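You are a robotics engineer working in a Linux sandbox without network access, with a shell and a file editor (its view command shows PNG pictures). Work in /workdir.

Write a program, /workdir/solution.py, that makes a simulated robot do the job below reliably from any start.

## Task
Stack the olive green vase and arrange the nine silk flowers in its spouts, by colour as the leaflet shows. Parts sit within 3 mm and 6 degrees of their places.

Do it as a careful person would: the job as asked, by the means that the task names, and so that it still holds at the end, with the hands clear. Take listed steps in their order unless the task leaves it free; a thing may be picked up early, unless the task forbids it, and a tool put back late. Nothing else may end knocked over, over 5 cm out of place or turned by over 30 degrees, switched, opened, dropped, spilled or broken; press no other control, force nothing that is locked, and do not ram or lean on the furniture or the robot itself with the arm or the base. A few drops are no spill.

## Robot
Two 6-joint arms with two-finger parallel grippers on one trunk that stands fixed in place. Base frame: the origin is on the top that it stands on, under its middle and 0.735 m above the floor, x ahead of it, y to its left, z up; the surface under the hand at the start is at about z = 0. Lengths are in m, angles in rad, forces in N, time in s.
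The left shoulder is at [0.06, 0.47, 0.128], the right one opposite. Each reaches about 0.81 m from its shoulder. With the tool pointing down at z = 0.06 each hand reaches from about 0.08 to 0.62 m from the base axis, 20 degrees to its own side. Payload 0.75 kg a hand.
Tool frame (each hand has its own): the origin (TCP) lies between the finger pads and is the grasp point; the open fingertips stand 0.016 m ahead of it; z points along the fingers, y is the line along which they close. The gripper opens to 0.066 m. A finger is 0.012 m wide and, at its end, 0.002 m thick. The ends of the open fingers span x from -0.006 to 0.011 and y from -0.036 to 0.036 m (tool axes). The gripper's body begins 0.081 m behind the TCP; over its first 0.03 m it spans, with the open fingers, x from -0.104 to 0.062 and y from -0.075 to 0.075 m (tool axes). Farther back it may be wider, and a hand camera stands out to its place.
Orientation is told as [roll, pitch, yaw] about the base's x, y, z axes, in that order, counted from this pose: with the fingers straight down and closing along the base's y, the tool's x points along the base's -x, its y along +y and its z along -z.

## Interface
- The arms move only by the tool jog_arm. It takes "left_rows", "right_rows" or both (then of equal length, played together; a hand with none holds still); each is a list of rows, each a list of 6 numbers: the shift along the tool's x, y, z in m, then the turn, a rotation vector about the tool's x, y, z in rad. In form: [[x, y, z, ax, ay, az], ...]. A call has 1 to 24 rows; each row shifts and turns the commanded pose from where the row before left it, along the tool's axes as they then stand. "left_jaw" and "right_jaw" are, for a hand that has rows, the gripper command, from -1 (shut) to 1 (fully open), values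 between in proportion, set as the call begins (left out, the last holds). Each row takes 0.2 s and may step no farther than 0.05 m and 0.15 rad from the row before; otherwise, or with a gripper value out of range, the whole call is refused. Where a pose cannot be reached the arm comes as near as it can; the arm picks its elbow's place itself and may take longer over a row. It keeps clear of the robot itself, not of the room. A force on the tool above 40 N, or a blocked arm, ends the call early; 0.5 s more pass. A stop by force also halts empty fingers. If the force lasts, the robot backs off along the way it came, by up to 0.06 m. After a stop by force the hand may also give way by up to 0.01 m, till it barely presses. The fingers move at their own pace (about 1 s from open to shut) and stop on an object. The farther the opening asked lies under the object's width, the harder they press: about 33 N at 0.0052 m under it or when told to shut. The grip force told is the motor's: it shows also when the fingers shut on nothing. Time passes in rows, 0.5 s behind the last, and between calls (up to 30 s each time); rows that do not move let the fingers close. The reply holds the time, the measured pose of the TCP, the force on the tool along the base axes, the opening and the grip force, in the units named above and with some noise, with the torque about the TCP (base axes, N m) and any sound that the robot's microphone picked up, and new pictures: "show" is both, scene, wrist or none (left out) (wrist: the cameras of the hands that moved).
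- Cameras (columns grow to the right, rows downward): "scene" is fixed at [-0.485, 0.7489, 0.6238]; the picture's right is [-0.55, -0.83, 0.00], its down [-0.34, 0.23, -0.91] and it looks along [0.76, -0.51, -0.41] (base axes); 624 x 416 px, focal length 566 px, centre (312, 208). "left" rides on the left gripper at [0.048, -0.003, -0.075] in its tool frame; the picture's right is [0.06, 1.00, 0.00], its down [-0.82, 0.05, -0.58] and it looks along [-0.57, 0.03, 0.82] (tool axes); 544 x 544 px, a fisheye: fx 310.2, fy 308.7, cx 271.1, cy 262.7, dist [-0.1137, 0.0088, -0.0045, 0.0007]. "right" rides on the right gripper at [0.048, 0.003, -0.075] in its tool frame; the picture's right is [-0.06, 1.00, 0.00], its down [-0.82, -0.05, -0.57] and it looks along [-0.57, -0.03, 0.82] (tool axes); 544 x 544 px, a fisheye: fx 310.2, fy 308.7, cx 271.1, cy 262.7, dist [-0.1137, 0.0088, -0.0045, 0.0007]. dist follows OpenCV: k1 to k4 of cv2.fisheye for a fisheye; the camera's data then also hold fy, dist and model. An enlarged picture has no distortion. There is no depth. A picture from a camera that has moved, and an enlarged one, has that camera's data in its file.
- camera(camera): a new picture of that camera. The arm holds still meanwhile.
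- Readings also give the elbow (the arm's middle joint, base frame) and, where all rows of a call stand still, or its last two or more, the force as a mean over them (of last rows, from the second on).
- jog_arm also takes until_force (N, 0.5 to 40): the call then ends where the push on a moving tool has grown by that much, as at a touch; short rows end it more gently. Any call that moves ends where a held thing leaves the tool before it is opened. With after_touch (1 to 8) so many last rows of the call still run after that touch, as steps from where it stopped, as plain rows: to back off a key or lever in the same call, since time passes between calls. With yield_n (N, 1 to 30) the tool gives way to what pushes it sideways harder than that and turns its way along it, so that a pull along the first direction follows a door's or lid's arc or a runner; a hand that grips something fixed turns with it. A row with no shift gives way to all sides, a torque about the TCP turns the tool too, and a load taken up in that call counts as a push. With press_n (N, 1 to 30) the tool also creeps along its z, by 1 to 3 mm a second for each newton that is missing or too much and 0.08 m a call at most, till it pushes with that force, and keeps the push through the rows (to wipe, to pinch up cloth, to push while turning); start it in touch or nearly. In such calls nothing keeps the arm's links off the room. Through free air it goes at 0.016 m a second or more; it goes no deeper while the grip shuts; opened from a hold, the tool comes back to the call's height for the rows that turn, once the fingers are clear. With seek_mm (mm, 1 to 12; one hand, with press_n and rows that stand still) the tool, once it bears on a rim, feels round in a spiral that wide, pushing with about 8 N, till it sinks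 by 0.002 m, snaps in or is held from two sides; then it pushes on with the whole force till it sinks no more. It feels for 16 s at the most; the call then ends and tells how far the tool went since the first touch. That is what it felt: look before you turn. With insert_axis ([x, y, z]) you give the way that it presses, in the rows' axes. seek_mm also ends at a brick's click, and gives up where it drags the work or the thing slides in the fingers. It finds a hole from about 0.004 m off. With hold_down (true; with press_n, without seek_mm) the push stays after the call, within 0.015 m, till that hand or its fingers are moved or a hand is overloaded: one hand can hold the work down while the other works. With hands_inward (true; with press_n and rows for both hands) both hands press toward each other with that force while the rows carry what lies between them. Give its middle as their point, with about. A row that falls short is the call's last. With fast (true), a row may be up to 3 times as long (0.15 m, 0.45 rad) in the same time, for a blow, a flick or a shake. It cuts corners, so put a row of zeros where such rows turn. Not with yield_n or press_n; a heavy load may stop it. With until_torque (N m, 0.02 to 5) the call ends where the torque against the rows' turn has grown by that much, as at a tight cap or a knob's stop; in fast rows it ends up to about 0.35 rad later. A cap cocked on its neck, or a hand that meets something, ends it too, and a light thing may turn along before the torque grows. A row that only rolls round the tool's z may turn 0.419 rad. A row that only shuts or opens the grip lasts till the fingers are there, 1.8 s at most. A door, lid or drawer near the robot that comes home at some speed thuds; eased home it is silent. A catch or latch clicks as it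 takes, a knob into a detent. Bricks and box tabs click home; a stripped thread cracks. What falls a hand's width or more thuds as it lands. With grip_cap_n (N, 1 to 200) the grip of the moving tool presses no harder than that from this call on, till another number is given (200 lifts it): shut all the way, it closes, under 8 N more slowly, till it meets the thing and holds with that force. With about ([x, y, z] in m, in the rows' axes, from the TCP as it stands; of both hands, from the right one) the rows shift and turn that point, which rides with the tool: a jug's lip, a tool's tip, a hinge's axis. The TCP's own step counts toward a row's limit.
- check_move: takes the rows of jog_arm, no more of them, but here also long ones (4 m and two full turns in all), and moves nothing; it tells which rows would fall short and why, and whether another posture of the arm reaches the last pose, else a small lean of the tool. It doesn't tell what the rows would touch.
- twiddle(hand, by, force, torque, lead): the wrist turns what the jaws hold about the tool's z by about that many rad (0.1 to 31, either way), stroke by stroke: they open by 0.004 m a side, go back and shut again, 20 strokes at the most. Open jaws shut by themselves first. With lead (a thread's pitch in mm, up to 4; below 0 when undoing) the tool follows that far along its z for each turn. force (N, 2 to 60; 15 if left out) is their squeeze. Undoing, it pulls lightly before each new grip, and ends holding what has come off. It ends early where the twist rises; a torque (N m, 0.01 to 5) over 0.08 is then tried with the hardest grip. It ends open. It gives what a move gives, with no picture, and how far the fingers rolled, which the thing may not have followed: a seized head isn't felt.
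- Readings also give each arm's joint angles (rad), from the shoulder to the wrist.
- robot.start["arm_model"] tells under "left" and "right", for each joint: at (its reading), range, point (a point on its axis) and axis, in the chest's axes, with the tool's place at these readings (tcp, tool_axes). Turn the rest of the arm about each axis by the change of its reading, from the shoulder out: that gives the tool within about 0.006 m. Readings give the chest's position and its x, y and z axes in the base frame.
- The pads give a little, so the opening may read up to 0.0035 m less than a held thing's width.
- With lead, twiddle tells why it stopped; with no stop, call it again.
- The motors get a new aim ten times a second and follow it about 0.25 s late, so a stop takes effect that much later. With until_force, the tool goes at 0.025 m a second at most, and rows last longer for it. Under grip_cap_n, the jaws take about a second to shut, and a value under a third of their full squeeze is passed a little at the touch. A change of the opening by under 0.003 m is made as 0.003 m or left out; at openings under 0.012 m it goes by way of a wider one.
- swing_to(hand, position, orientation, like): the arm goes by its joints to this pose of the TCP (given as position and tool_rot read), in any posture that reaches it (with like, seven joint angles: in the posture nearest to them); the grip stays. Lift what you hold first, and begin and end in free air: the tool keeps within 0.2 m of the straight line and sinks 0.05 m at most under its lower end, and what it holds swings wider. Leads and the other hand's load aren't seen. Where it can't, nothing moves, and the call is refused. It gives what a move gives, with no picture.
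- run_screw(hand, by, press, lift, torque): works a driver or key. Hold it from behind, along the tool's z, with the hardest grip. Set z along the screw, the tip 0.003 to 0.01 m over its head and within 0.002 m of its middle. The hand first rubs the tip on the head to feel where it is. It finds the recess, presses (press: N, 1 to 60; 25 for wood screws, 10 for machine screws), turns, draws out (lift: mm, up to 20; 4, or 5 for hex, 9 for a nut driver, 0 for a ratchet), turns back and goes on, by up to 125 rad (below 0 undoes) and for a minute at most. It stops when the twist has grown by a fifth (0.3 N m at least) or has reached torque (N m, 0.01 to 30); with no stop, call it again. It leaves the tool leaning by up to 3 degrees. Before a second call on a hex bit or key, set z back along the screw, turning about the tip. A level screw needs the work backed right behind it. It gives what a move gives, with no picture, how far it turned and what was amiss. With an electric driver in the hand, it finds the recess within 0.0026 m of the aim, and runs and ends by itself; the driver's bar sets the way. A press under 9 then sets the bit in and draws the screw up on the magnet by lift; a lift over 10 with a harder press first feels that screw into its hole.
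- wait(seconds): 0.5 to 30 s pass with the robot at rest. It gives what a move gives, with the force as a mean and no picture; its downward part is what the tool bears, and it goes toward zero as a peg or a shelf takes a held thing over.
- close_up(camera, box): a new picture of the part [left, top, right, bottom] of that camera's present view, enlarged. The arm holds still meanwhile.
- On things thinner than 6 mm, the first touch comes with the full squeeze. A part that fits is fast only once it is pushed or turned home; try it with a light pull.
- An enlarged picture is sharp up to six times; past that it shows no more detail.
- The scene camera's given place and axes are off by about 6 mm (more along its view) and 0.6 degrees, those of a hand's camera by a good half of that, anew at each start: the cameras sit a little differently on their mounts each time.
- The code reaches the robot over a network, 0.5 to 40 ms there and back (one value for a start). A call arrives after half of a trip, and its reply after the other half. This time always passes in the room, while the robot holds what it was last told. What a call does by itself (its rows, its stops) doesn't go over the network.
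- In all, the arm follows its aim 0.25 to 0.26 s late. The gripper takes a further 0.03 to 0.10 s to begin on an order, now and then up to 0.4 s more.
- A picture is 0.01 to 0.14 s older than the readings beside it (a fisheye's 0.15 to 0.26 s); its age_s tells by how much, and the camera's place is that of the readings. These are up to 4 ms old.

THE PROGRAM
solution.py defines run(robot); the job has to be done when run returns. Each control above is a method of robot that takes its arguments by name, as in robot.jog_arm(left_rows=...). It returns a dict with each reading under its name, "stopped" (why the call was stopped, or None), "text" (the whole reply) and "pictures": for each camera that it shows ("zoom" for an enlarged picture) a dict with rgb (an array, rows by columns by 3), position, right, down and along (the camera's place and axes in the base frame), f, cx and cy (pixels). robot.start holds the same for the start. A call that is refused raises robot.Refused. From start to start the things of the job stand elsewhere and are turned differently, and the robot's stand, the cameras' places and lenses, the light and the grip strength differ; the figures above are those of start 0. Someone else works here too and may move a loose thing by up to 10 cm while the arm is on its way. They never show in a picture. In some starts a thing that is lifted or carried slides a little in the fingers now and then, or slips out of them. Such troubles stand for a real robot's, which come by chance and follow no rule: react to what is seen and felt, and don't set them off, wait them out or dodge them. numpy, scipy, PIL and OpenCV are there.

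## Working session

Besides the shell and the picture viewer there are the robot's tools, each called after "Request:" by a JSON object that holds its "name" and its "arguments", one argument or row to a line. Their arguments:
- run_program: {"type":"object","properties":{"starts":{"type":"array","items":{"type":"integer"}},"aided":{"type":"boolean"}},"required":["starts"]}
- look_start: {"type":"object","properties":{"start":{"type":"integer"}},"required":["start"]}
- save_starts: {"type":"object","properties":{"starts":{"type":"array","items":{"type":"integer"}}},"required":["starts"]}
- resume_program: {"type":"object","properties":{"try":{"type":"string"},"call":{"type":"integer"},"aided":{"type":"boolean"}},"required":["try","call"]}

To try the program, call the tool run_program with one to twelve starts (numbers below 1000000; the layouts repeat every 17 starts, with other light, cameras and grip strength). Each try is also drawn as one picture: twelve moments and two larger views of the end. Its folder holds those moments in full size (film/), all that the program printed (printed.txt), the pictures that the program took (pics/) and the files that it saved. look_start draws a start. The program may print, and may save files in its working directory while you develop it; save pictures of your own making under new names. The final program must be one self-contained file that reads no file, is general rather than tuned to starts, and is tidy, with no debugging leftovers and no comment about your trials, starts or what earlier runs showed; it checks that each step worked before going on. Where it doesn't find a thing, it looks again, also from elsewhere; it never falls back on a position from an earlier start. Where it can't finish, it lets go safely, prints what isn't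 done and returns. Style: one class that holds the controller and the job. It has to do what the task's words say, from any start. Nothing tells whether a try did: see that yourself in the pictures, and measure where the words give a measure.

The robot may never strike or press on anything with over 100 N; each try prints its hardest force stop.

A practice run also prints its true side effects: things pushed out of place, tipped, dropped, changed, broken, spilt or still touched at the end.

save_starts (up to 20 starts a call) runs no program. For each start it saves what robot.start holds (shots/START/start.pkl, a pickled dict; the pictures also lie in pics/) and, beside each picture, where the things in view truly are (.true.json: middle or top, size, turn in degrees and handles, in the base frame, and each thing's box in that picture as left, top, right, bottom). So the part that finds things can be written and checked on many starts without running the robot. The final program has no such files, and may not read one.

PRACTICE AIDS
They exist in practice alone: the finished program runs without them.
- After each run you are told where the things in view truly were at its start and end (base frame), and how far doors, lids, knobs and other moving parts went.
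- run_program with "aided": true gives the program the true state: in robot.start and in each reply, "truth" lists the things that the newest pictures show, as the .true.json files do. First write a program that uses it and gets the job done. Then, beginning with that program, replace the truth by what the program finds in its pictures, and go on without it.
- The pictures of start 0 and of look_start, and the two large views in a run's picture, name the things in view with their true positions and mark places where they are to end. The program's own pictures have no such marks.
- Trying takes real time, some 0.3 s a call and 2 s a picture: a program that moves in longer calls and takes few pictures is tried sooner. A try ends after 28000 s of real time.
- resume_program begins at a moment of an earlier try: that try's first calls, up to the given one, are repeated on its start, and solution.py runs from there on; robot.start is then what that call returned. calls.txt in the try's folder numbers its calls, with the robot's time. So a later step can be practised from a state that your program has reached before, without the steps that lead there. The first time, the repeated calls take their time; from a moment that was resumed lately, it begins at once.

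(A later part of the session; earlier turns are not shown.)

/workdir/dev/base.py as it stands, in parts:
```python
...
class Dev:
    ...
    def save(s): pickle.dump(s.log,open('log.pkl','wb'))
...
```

View /workdir/runs/040_start78/film.png

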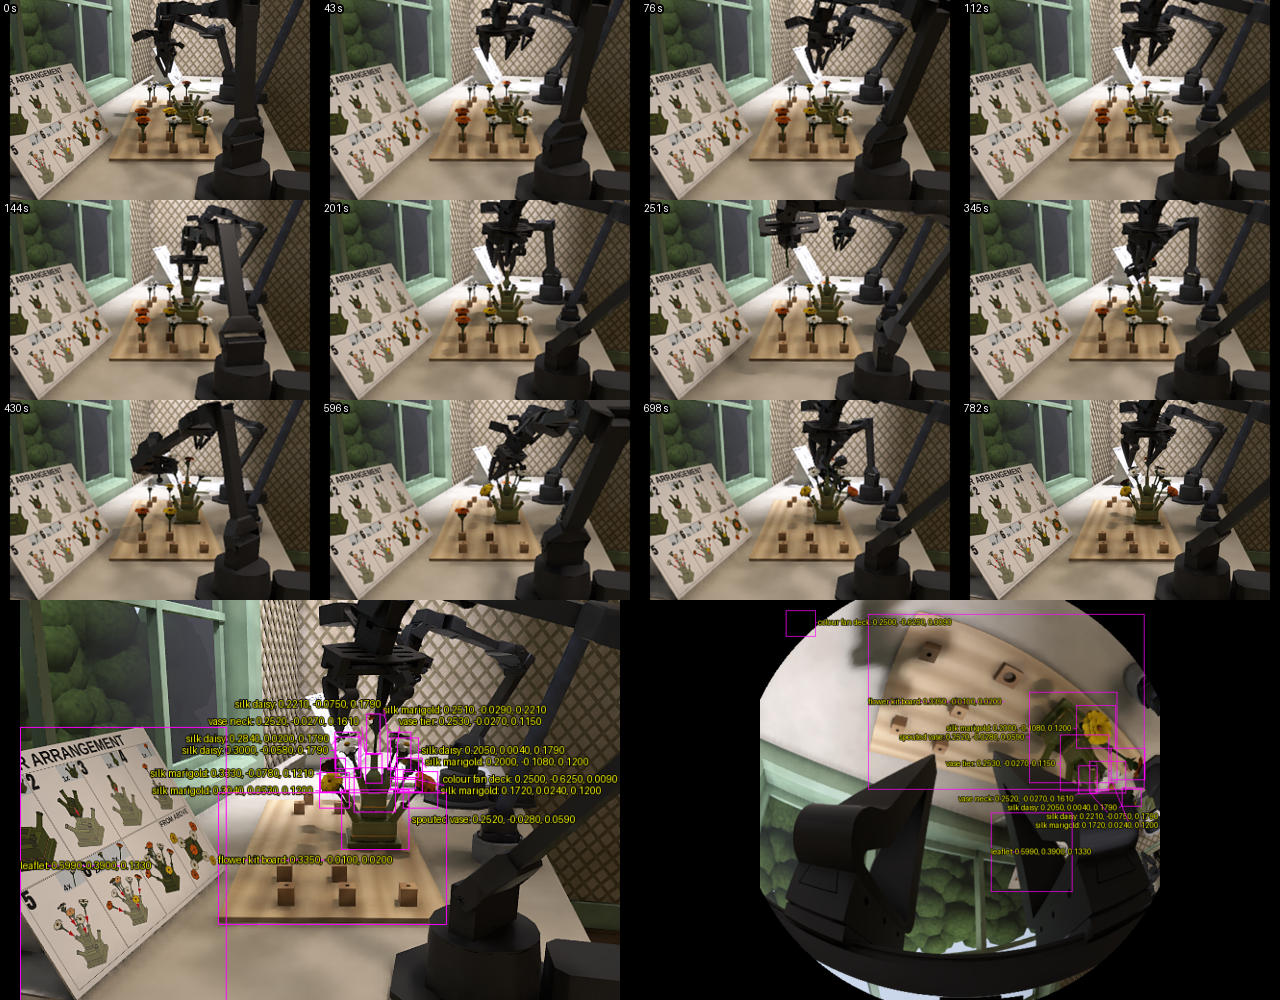

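```bash
cd /workdir && cp solution.py dev/solution_040.py && ls runs/040_start78 runs/040_start78/film | head -60
```

```text
runs/040_start78:
calls.txt
film
film.png
pics
printed.txt
solution.py

runs/040_start78/film:
00_0s.png
01_43s.png
02_76s.png
03_112s.png
04_144s.png
05_201s.png
06_251s.png
07_345s.png
08_430s.png
09_596s.png
10_698s.png
11_782s.png
```

```bash
cd /workdir && python3 - <<'E'
from PIL import Image, ImageDraw
import glob
tiles=[]
for s in range(76,88):
    f=sorted(glob.glob(f'runs/040_start{s}/film/*.png'))[-1]
    im=Image.open(f).convert('RGB')
    w,h=im.size
    c=im.crop((int(w*0.44),int(h*0.18),int(w*0.76),int(h*0.70))).resize((400,433),Image.LANCZOS)
    ImageDraw.Draw(c).text((4,4),str(s),fill=(255,0,255))
    tiles.append(c)
print(im.size)
out=Image.new('RGB',(1600,1299))
for k,t in enumerate(tiles): out.paste(t,((k%4)*400,(k//4)*433))
out.save('dev/end040.png')
E
cat runs/040_start*/printed.txt | sort | uniq -c; grep -l -i -E "thud|lands" runs/040_start*/calls.txt; head -5 runs/040_start78/calls.txt
```

```text
(640, 400)
      7 Setback: the flower may have shifted in the fingers
      1 Setback: the vase tier is not where it was
     12 The vase is stacked and the nine flowers are arranged.
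1 0.1 s close_up
2 0.3 s close_up
3 5.5 s jog_arm
4 9.4 s jog_arm
5 9.5 s camera
```

View /workdir/dev/end040.png

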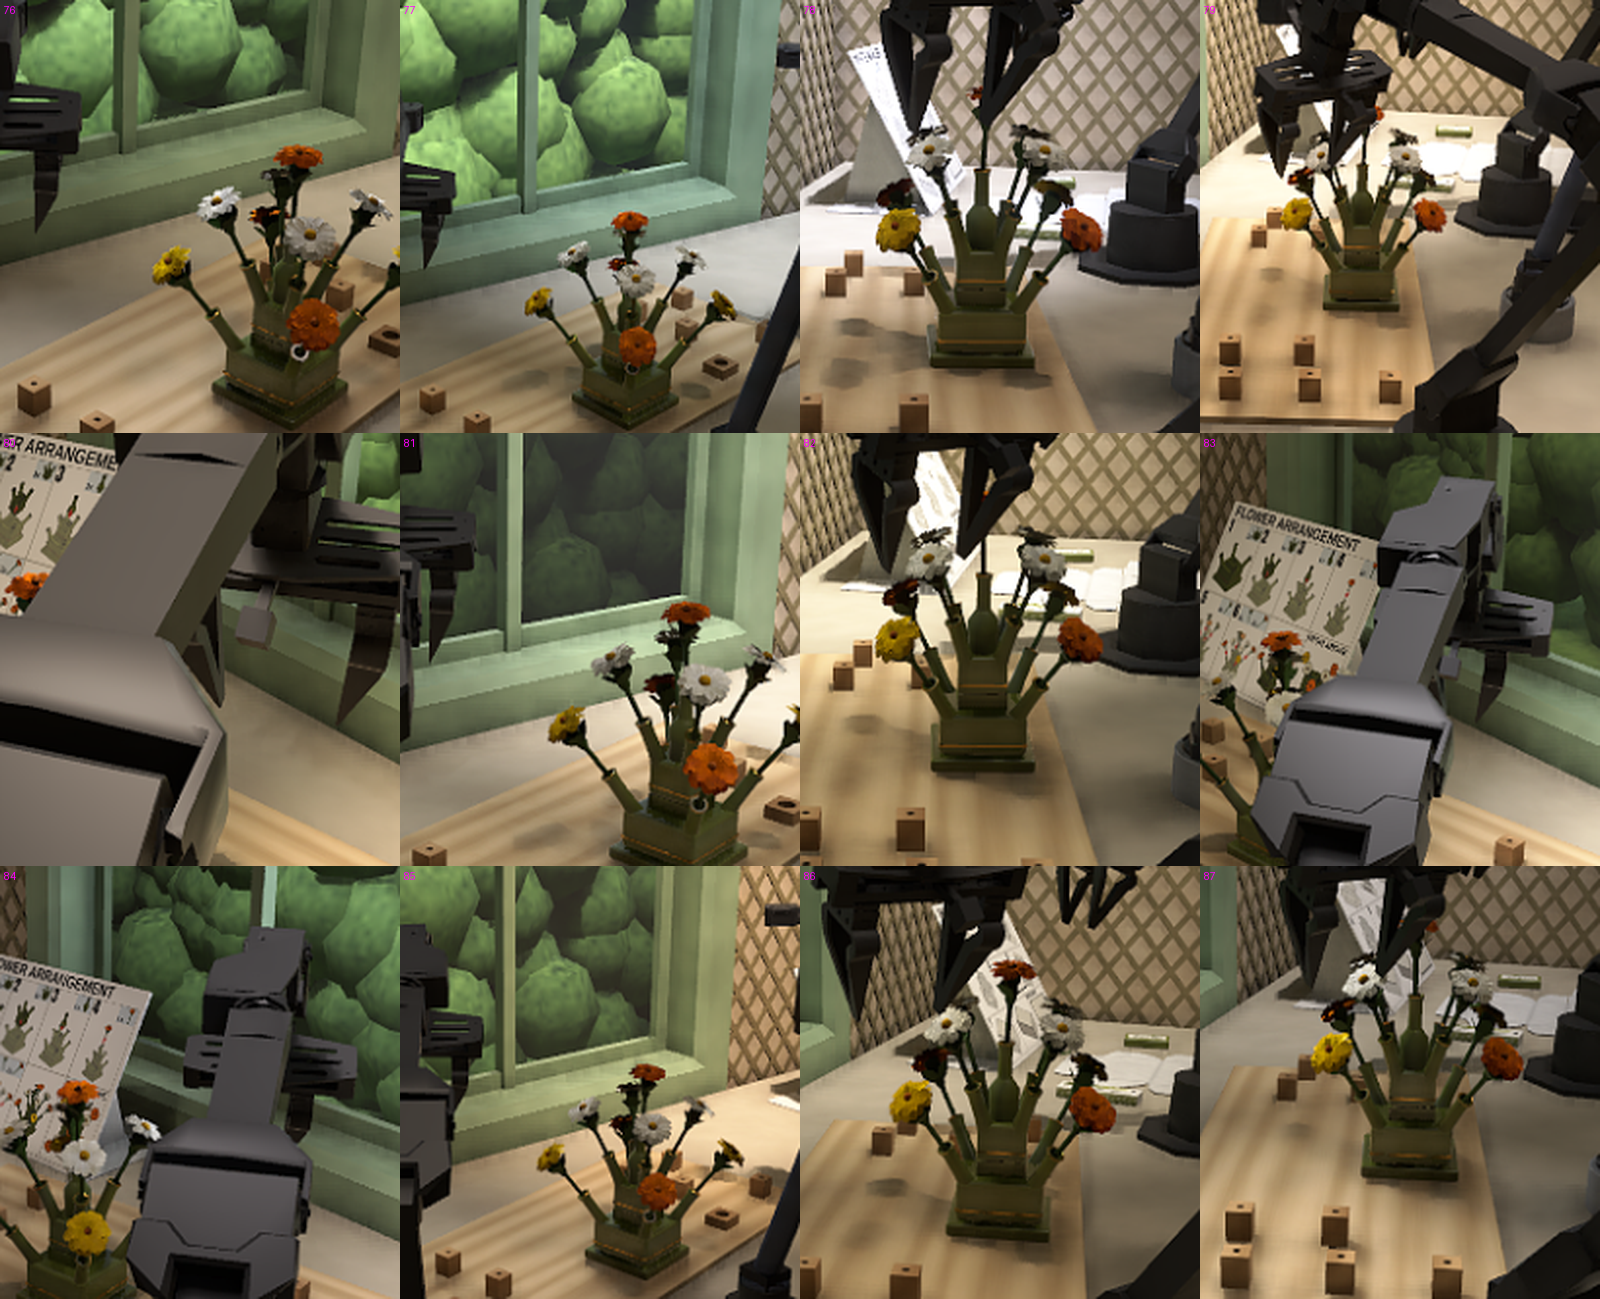

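```bash
cd /workdir && sed -n 520,1000p solution.py
```

```text
    few = slice(None, None, max(1, len(pixels) // 150))
    slopes = pick(view.slopes, pixels[few, None] + shifts)
    x, y = (normal[few, k, None, None].astype(np.float32) for k in (0, 1))
    across = edge_strength(slopes[..., :2] * x + slopes[..., 2:] * y, green[few, None])
    along = length(slopes[..., :2] * y - slopes[..., 2:] * x)
    score = (across / (across + 2 * along + 0.025)).mean(0)
    best = (score * (1 - 0.1 * (length(shifts) / max(reach, 1)) ** 2)).argmax()
    return shifts[best], score[best]


def pixel_rates(lens, points, normal, frame):
    """How outline points move along their normals with a twist of the body's frame."""
    base = project(lens, carry(frame, points))
    return np.stack([((project(lens, carry(nudge(frame, step), points)) - base) * normal).sum(1)
                     for step in np.eye(6) * 1e-5], axis=1) / 1e-5


def track(view, body, frame, stiffness, screens=(), search=0, reaches=(9, 6, 4, 3, 2.5)):
    """Fit a body's pose in the camera's frame to the picture.

    stiffness is the inverse covariance of the given pose, as a twist along its own axes. Glossy
    green outlines look a little too slim, which is fitted along with the pose. The result
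    tells the pose, the outline's points, which of them were found and what share that is.
    """
    lens, given = view.lens, frame
    prior = block_diag(stiffness, 1.0)
    for stage, reach in enumerate(reaches):
        edge = outline(lens, body, frame, screens)
        if len(edge.points) < 12:
            return Record(frame=given, match=0.0, count=0)
        if search and not stage:
            pixels, normal = on_picture(lens, edge, frame)
            shift, _ = best_shift(view, pixels, normal, edge.green, search)
            rates = pixel_rates(lens, edge.points, normal, frame)
            frame = nudge(frame, np.linalg.solve(rates.T @ rates / 100 + stiffness,
                                                 rates.T @ (normal @ shift) / 100))
        coarse = max(lens.f[0] * 0.25 * MM / np.median(carry(frame, edge.points)[:, 2]), 1)
        for _ in range(2):
            pixels, normal = on_picture(lens, edge, frame)
            gap, clear = find_edges(view, pixels, normal, edge.green, reach * coarse)
            rates = np.c_[pixel_rates(lens, edge.points, normal, frame), edge.green * coarse]
            drift, step = np.r_[twist_between(given, frame), 0], np.zeros(7)
            scale = 0.3 * reach * coarse
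            for _ in range(4):
                weight = clear / (1 + ((gap - rates @ step) / scale) ** 2) ** 2 / (8 * scale ** 2)
                step = np.linalg.solve(rates.T @ (rates * weight[:, None]) + prior,
                                       rates.T @ (weight * gap) - prior @ drift)
            frame = nudge(frame, step[:6])
    found = (np.abs(gap - rates @ step) < 1.5 * coarse) & (clear > 0.25)
    return Record(frame=frame, match=found.mean(), count=len(found), points=edge.points,
                  found=found)


def tip_match(fit):
    """The share of a fitted stem's tip that was found, or of the sides next to it if less."""
    if not fit or not fit.count:
        return 0.0
    zones = [fit.found[np.abs(fit.points[:, 2] - middle * MM) < half * MM]
             for middle, half in ((0, 2.5), (7.5, 5))]
    return min(found.mean() if len(found) > 3 else 0.0 for found in zones)


def stiffness_of(*spread, pivot=0.0):
    """The stiffness for three spreads in mm and three in degrees about a point on the z axis."""
    lever = np.eye(6)
    lever[0, 4], lever[1, 3] = pivot, -pivot
    return lever.T @ np.diag(1 / (np.array(spread) * np.repeat([MM, DEG], 3)) ** 2) @ lever


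# ---------------------------------------------------------------- first sight of things

HUES = {'white': -1.0, 'yellow': 0.2, 'orange': 0.66}
MAP_CELL = 2 * MM
MAP_GRID = np.stack(np.meshgrid(np.arange(0.0, 0.66, MAP_CELL), np.arange(-0.54, 0.54, MAP_CELL),
                                indexing='ij'), axis=-1)


def colour_map(view, height):
    """The picture's log colours laid out on a level plane at a height, and where it has any."""
    points = carry(inverse(view.camera), np.dstack([MAP_GRID, np.full(MAP_GRID.shape[:2], height)]))
    pixels = project(view.lens, points)
    steep = unit(carry(view.camera, points) - view.camera[:3, 3])[..., 2] < -0.42
    return pick(view.soft, pixels), in_picture(view.lens, pixels) & (points[..., 2] > 0.02) & steep


def cell_of(place):
    return tuple(np.round((place - MAP_GRID[0, 0]) / MAP_CELL).astype(int))


def mean_within(layer, radius):
    """For each cell of a map, the mean over a disc around it."""
    cells = np.arange(-int(radius / MAP_CELL), int(radius / MAP_CELL) + 1) * MAP_CELL
    disc = (np.hypot(*np.meshgrid(cells, cells)) <= radius).astype(np.float32)
    return cv2.filter2D(layer.astype(np.float32), -1, disc / disc.sum())


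def ring_of(layer, radius):
    """For each cell of a map, twelve values on a circle around it, in rising order."""
    angle = np.arange(12) * np.pi / 6
    steps = np.round(np.c_[np.cos(angle), np.sin(angle)] * radius / MAP_CELL).astype(int)
    return np.sort([np.roll(layer, step, axis=(0, 1)) for step in steps], axis=0)


def peaks(score, least, apart, most=12):
    """The places of a map's highest points, with their scores."""
    score, found = score.copy(), []
    while len(found) < most and score.max() >= least:
        place = MAP_GRID[np.unravel_index(score.argmax(), score.shape)]
        found.append((place, score.max()))
        score[length(MAP_GRID - place) < apart] = -1
    return found


def flower_heads(view, height):
    """(hue, place) of what looks like a flower's head at a height.

    A marigold is a disc that is yellower than what lies around it, and its hue is how much redder
    than green it is; a daisy is a yellow dot in a ring of bright and pale petals.
    """
    colours, seen = colour_map(view, height)
    yellow = mean_within(colours @ np.float32([0.65, 0.35, -1]), 3 * MM)
    bright = mean_within(colours[..., 0], 3 * MM)
    seen = mean_within(seen, 14 * MM) > 0.99
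    petals, around = ring_of(yellow, 13 * MM), ring_of(yellow, 31 * MM)
    lit = seen & (ring_of(bright, 13 * MM)[2] > 4.0)
    marigold = lit * (petals[1] > 0.7) * (petals[1] - around[7])
    daisy = lit * (petals[8] < 0.35) * (yellow - petals[10])
    heads = [(HUES['white'], place) for place, _ in peaks(daisy, 0.45, 35 * MM)]
    for place, _ in peaks(mean_within(marigold, 7 * MM), 0.25, 35 * MM):
        red, green, _ = np.median(colours[length(MAP_GRID - place) < 17 * MM], axis=0)
        if red > green - 0.1:
            heads.append((red - green, place))
    return heads


def green_map(view, height):
    """Where a view shows green, taken to lie at a height."""
    colours, seen = colour_map(view, height)
    red, green, blue = np.moveaxis(colours, -1, 0)
    mask = seen & (0.35 * (green - blue) - red + green > 0.1) & ((green < 4.9) | (green > red))
    return mask.astype(np.float32)


def standing_guesses(green, part):
    """For each green patch of a map, its place and the poses in which a part may stand there."""
    return [(place, [upright(place, yaw * DEG) for yaw in range(0, 90, 15)])
            for place, _ in peaks(mean_within(green, part.patch), 0.35, 1.4 * part.patch, 60)]


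def lying_guesses(green, part):
    """The places and poses at which the ground plan of a fallen part fits a map's green patches."""
    yaws, scores = np.arange(0, 360, 8) * DEG, []
    for yaw in yaws:
        plan = np.zeros((81, 81), np.uint8)
        for rings, kind in placed(upright((0, 0), yaw) @ part.lying, part.pieces):
            cells = np.round(rings.reshape(-1, 3)[:, 1::-1] / MAP_CELL + 40).astype(np.int32)
            if kind != 'mute':
                cv2.fillConvexPoly(plan, cv2.convexHull(cells), 1)
        border = cv2.dilate(plan, np.ones((11, 11))) - cv2.dilate(plan, np.ones((5, 5)))
        scores.append(cv2.filter2D(green, -1, plan / plan.sum() - 2 * border / border.sum()))
    best = yaws[np.argmax(scores, axis=0)]
    return [(place, [upright(place, best[cell_of(place)]) @ part.lying])
            for place, _ in peaks(np.max(scores, axis=0), 0.2, 30 * MM, 30)]


def hidden(screens, eye, point):
    return any(crosses(screen, carry(inverse(place), eye), carry(inverse(place), [point]))[0]
               for screen, place in screens)


def upright(place, yaw=0.0, height=BOARD_TOP):
    return pose([place[0], place[1], height], turn(UP * yaw))


def lies(frame):
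    return frame[2, 2] < 0.5


def yaw_of(frame):
    return np.arctan2(frame[1, 0], frame[0, 0])


def stood_up(frame):
    """A pose set level on the board."""
    return upright(frame[:2, 3], yaw_of(frame))


def best_fit(view, body, guesses, stiffness, screens=(), reach=20 * MM, keep=2, persist=0):
    """The best fit of a body among guessed poses in the base frame, or None.

    reach is how far the guesses may be off across the line of sight, and keep how many of them
    are fitted. While no fit is good, they are fitted on from where they got, up to persist times.
    """
    into = inverse(view.camera)
    screens = [(screen, into @ place) for screen, place in screens]
    ranked = []
    for guess in guesses:
        frame = into @ guess
        edge = outline(view.lens, body, frame, screens)
        if len(edge.points) >= 12:
            pixels, normal = on_picture(view.lens, edge, frame)
            search = min(view.lens.f[0] * reach / np.median(carry(frame, edge.points)[:, 2]), 90)
            step = 2 if search < 50 else 3
            ranked.append((best_shift(view, pixels, normal, edge.green, search, step)[1],
                           frame, search))
    ranked.sort(key=lambda entry: -entry[0])
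    fits = [track(view, body, frame, stiffness, screens, search)
            for _, frame, search in ranked[:keep]]
    if not fits:
        return None
    for _ in range(persist):
        if max(fit.match for fit in fits) < 0.78:
            fits += [track(view, body, fit.frame, stiffness, screens, 30, (16, 10, 6, 4, 3, 2.5))
                     for fit in fits[-keep:]]
    fit = max(fits, key=lambda fit: fit.match)
    fit.place = view.camera @ fit.frame
    return fit


def find_tip(view, frame, pivot, screens):
    """The fit of a held stem, slid along itself if need be till its tip shows."""
    stiffness, fits = stiffness_of(0.7, 1.5, 1.2, 1.5, 0.8, 3, pivot=pivot), []
    for slide in sorted(np.arange(-15, 25, 3) * MM, key=abs):
        fits.append(best_fit(view, STEM, [lifted(frame, slide)], stiffness, screens, 2.5 * MM))
        if tip_match(fits[-1]) > (0.75 if slide else 0.55):
            return fits[-1]
    return fits[0]


def good(fit, match):
    return bool(fit) and fit.match > match


# ---------------------------------------------------------------- the controller and the job

# How far each joint's true angle may lie from its reading.
OFFSET_SPREAD = np.array([1.0, 0.7, 0.7, 3.0, 1.0, 3.0]) * DEG
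# How far the hand moves with each joint, roughly, for each radian.
JOINT_REACH = np.array([0.5, 0.5, 0.4, 0.25, 0.25, 0.2])
FULL_OPENING = 66 * MM
TOOL_DOWN = np.diag([-1.0, 1.0, -1.0])
HOPELESS = -1000.0
# Shifts of the aim for one try after another at setting a thing in.
ASIDES = np.array([(0, 0), (0, 0), (1, 0), (-1, 0)]) * 1.2 * MM
# How far above its seat a thing may be seen and still count as home.
SEATED = 2.6 * MM
# After so many setbacks without a part getting to its place, the job is given up.
MOST_SETBACKS = 12


def top_worth(options):
    """The worth of the best of some options, each a tuple that begins with its worth."""
    return max((option[0] for option in options), default=HOPELESS)


class Florist:
    """Stacks the vase and arranges the flowers, steering by the hands' cameras."""

    class Setback(Exception):
        """A step did not work out and has to be tried anew."""

    def __init__(self, robot):
        self.robot = robot
        self.dice = np.random.default_rng(0)
        self.arms = [self.new_arm(robot.start, name) for name in ('left', 'right')]
        self.read(robot.start)
        for arm in self.arms:
            arm.command = arm.angles.copy()
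            arm.aim = tool_at(arm.chain, arm.angles)
            arm.mount = inverse(arm.aim) @ camera_of(robot.start['pictures'][arm.name])
        self.base, self.base_moved, self.looked_over = None, False, False
        self.items, self.holders, self.lost, self.slots = [], [], [], []
        self.setbacks = 0

    @staticmethod
    def new_arm(start, name):
        """What is known of an arm.

        For each joint, offset is its true angle less its reading, heading the way it last turned
        and bias what its command needs beyond that. way_out is the pose to draw back to.
        """
        return Record(name=name, side=1 if name == 'left' else -1, chain=chain_of(start, name),
                      lens=lens_of(start['pictures'][name]), mount_match=0.0,
                      offset=np.zeros(6), heading=np.zeros(6), bias=np.zeros(6),
                      load=None, shut=False, way_out=None)

    # ------------------------------------------------------------ readings and motion

    def read(self, reply):
        """Take in a reply; the finer reading of the tool's pose sharpens the joint angles."""
        for arm in self.arms:
            arm.readings = list(reply[arm.name + '_joint angles'])
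            angles = np.array(arm.readings)[arm.chain.real]
            told = Rotation.from_euler('xyz', reply[arm.name + '_tool_rot']).as_matrix() @ TOOL_DOWN
            tool = tool_at(arm.chain, angles)
            miss = np.r_[reply[arm.name + '_position'] - tool[:3, 3],
                         turn_vector(told @ tool[:3, :3].T), np.zeros(6)]
            rates = np.vstack([jacobian(arm.chain, angles, tool[:3, 3]), np.eye(6)])
            weight = np.repeat([1 / 0.1, 1 / 0.5, 1 / 0.8], [3, 3, 6])
            arm.angles = angles + np.linalg.lstsq(rates * weight[:, None], miss * weight)[0]
            arm.opening = reply[arm.name + '_opening']
            arm.force = np.array(reply[arm.name + '_wrist_force'])

    @staticmethod
    def posture(arm):
        """The true joint angles, as well as they are known."""
        return arm.angles + arm.offset

    def tool(self, arm):
        return tool_at(arm.chain, self.posture(arm))

    def send(self, arm, commands, opening=None, **options):
        """Play joint commands as rows; a stop raises a setback."""
        rows, aim = [], arm.aim
        for start, end in zip([arm.command, *commands], commands):
            whole = twist_between(aim, tool_at(arm.chain, end))
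            count = int(max(length(whole[:3]) / 0.042, length(whole[3:]) / 0.13)) + 1
            for target in tool_at(arm.chain, np.linspace(start, end, count + 1)[1:]):
                rows.append(twist_between(aim, target).tolist())
                aim = target
        if opening is not None:
            arm.shut = not opening
            options[arm.name + '_jaw'] = float(np.clip(2 * opening / FULL_OPENING - 1, -1, 1))
        size = -(-len(rows) // -(-len(rows) // 24))
        for first in range(0, len(rows), size):
            reply = self.robot.jog_arm(**{arm.name + '_rows': rows[first:first + size]}, **options)
            self.read(reply)
            if reply['stopped']:
                self.hold_still(arm)
                raise self.Setback(f"the {arm.name} arm {reply['stopped']}")
        arm.command, arm.aim = np.array(commands[-1]), aim

    def hold_still(self, arm):
        """Command the pose that an arm has, since after a stop its command is not known."""
        arm.heading, arm.bias = np.zeros(6), np.zeros(6)
        arm.command = arm.angles + self.lead(arm, arm.angles, arm.heading)
        arm.aim = tool_at(arm.chain, arm.command)
        orientation = Rotation.from_matrix(arm.aim[:3, :3] @ TOOL_DOWN).as_euler('xyz')
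        self.read(self.robot.swing_to(hand=arm.name, position=arm.aim[:3, 3].tolist(),
                                      orientation=orientation.tolist(), like=arm.readings))

    @staticmethod
    def lead(arm, angles, heading):
        """How far the commands must run ahead of joints that turn this way.

        It makes up for friction and sag, which at the shoulder grow with the arm's lever.
        """
        links = link_frames(arm.chain, angles)
        middle = (carry(links[1], arm.chain.points[2]) + carry(links[2], arm.chain.points[4])
                  + (links[5] @ arm.chain.tool)[:3, 3]) / 3
        lever = length((middle - arm.chain.points[1])[:2])
        friction = np.array([2.2, 6.5 + 28 * lever, 6, 1.8, 3, 1.8])
        return (friction * heading + np.array([0, 9.6 - 46 * lever, -2, 0, 0, 0])) * 1e-3 + arm.bias

    def follow(self, arm, postures, learn=0.6, **options):
        """Move through postures, and learn from the miss at the end what the lead lacks."""
        path = np.vstack([arm.angles, np.array(postures) - arm.offset])
        mark, commands = path[0], []
        for here, there in zip(path, path[1:]):
            moved = np.abs(there - mark) > 1e-3
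            ahead = np.where(moved, there, path[-1]) - mark
            heading = np.where(np.abs(ahead) > 1e-3, np.sign(ahead), arm.heading)
            if not commands and (heading != arm.heading)[:3].any():
                commands.append(here + self.lead(arm, here, heading))
            mark, arm.heading = np.where(moved, there, mark), heading
            commands.append(there + self.lead(arm, there, heading))
        self.send(arm, commands + commands[-1:], **options)
        arm.bias += learn * np.clip(path[-1] - arm.angles, -0.02, 0.02)

    def glide(self, arm, target, step=12 * MM, point=(0, 0, 0), within=None, **options):
        """Move the tool along a straight line, steering back to it after each step.

        With within, go on till a point of the tool is that near its aim.
        """
        start = self.tool(arm)
        whole = twist_between(start, target)
        count = int(max(length(whole[:3]) / step, length(whole[3:]) / (6 * step))) + 1
        for k in range(1, count + (4 if within else 1)):
            goal = solve_arm(arm.chain, nudge(start, whole * min(k / count, 1)))
            if goal is None or np.abs(goal - self.posture(arm)).max() > 0.5:
                raise self.Setback(f'the {arm.name} arm cannot reach its aim')
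            self.follow(arm, [goal], **options)
            miss = length(carry(self.tool(arm), point) - carry(target, point))
            if k >= count and within and miss < within:
                break

    def other(self, arm):
        return self.arms[arm is self.arms[0]]

    def set_jaws(self, arm, opening, rows):
        self.send(arm, [arm.command] * rows, opening)

    def slacken(self, arm):
        """Take the push off a hand without moving it."""
        arm.heading = np.zeros(6)
        self.send(arm, [arm.angles + self.lead(arm, arm.angles, arm.heading)])

    # ------------------------------------------------------------ keeping clear

    def things(self, ignore=()):
        """The known things that are in no hand."""
        ignore = [*ignore, *(arm.load.thing for arm in self.arms if arm.load)]
        return [thing for thing in (self.base, *self.items)
                if thing and not any(thing is other for other in ignore)]

    def arm_beads(self, arm, postures, opening, load=None):
        """Centres and radii of balls that cover an arm and its load, for a stack of postures."""
        links = link_frames(arm.chain, postures)
        hand = hand_beads(opening)
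        if load:
            hand = np.vstack([hand, balls_at(load.frame, load.part)])
        shoulder, elbow, wrist = arm.chain.points[[1, 2, 4]] / MM
        groups = [(links[:, 5] @ arm.chain.tool, hand), (links[:, 2], beads(elbow, wrist, 38, 8)),
                  (links[:, 1], beads(shoulder, elbow, 50, 6))]
        centres = [balls[:, :3] @ frames[:, :3, :3].transpose(0, 2, 1) + frames[:, None, :3, 3]
                   for frames, balls in groups]
        return np.concatenate(centres, axis=1), np.hstack([balls[:, 3] for _, balls in groups])

    def obstacles(self, arm, ignore=(), other_arm=True):
        """Balls that cover what an arm has to keep clear of."""
        balls = [STAND] + [balls_at(thing.frame, thing.part)
                           for thing in self.things(ignore) + self.holders + self.lost]
        if other_arm:
            other = self.other(arm)
            centres, radii = self.arm_beads(other, [self.posture(other)], other.opening, other.load)
            balls.append(np.c_[centres[0], radii + 15 * MM])
        return np.vstack(balls)

    def clearance(self, arm, postures, obstacles, opening, load=None, floor=BOARD_TOP):
        """The least gap in each posture to obstacles, the table and what stands behind the kit."""
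        centres, radii = self.arm_beads(arm, postures, opening, load)
        gaps = []
        for balls in centres:
            apart = (balls ** 2).sum(1)[:, None] + (obstacles[:, :3] ** 2).sum(1)
            apart = np.sqrt(np.maximum(apart - 2 * balls @ obstacles[:, :3].T, 0))
            gaps.append((apart - obstacles[:, 3] - radii[:, None]).min())
        gaps = np.minimum(gaps, (centres[..., 2] - radii).min(1) - floor)
        if self.holders:
            ahead = turn(UP * self.board_yaw())[:, 0]
            edge = max(holder.frame[:3, 3] @ ahead for holder in self.holders) + 0.10
            free = np.maximum(edge - centres @ ahead, centres[..., 2] - 0.28) - radii
            gaps = np.minimum(gaps, free.min(1))
        return gaps

    def board_yaw(self):
        """The turn of the board, told by the square holders on it."""
        return np.angle(sum(np.exp(4j * yaw_of(holder.frame)) for holder in self.holders)) / 4

    @staticmethod
    def ease(arm, postures):
        """How far postures keep from the joints' limits, a straight elbow and a straight wrist."""
        postures = np.atleast_2d(postures)
        low, high = arm.chain.limits.T
        return np.minimum(np.minimum(postures - low, high - postures).min(1) - 0.1,
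                          np.minimum(postures[:, 4] - 0.3, postures[:, 2] - 0.55)).min()

    def room(self, arm, tool, obstacles):
        """The clearance of an arm at a tool pose; none if its joints are not at ease there."""
        posture = solve_arm(arm.chain, tool)
        if posture is None or self.ease(arm, posture) < 0:
            return 0.0
        opening = arm.opening if arm.load else FULL_OPENING
        return self.clearance(arm, [posture], obstacles, opening, arm.load)[0]

    @staticmethod
    def spread_out(corners, step):
        """Postures along straight stretches in joint space, about a step of the hand apart."""
        return np.vstack([np.linspace(a, b, int(length((b - a) * JOINT_REACH) / step) + 2)[1:]
                          for a, b in zip(corners, corners[1:])])

    def raised(self, arm, posture, extra):
        """A posture, some with the hand lifted or drawn back, and extra ones strewn about."""
        tool = tool_at(arm.chain, posture)
        home = unit((arm.chain.points[1] - tool[:3, 3]) * [1, 1, 0])
        tools = [shifted(tool, UP * lift + home * back - tool[:3, 2] * out) for lift, back, out in
                 ((0.07, 0, 0), (0.14, 0, 0), (0.02, 0, 0.07), (0.1, 0, 0.06), (0.21, 0.05, 0))]
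        strewn = self.dice.normal(size=(extra, 6)) * np.repeat([0.04, 0.25], 3)
        tools += [nudge(tools[k % 5], twist) for k, twist in enumerate(strewn)]
        found = [solve_arm(arm.chain, tool) for tool in tools]
        return [posture] + [other for other in found
                            if other is not None and self.ease(arm, other) > -0.12
```

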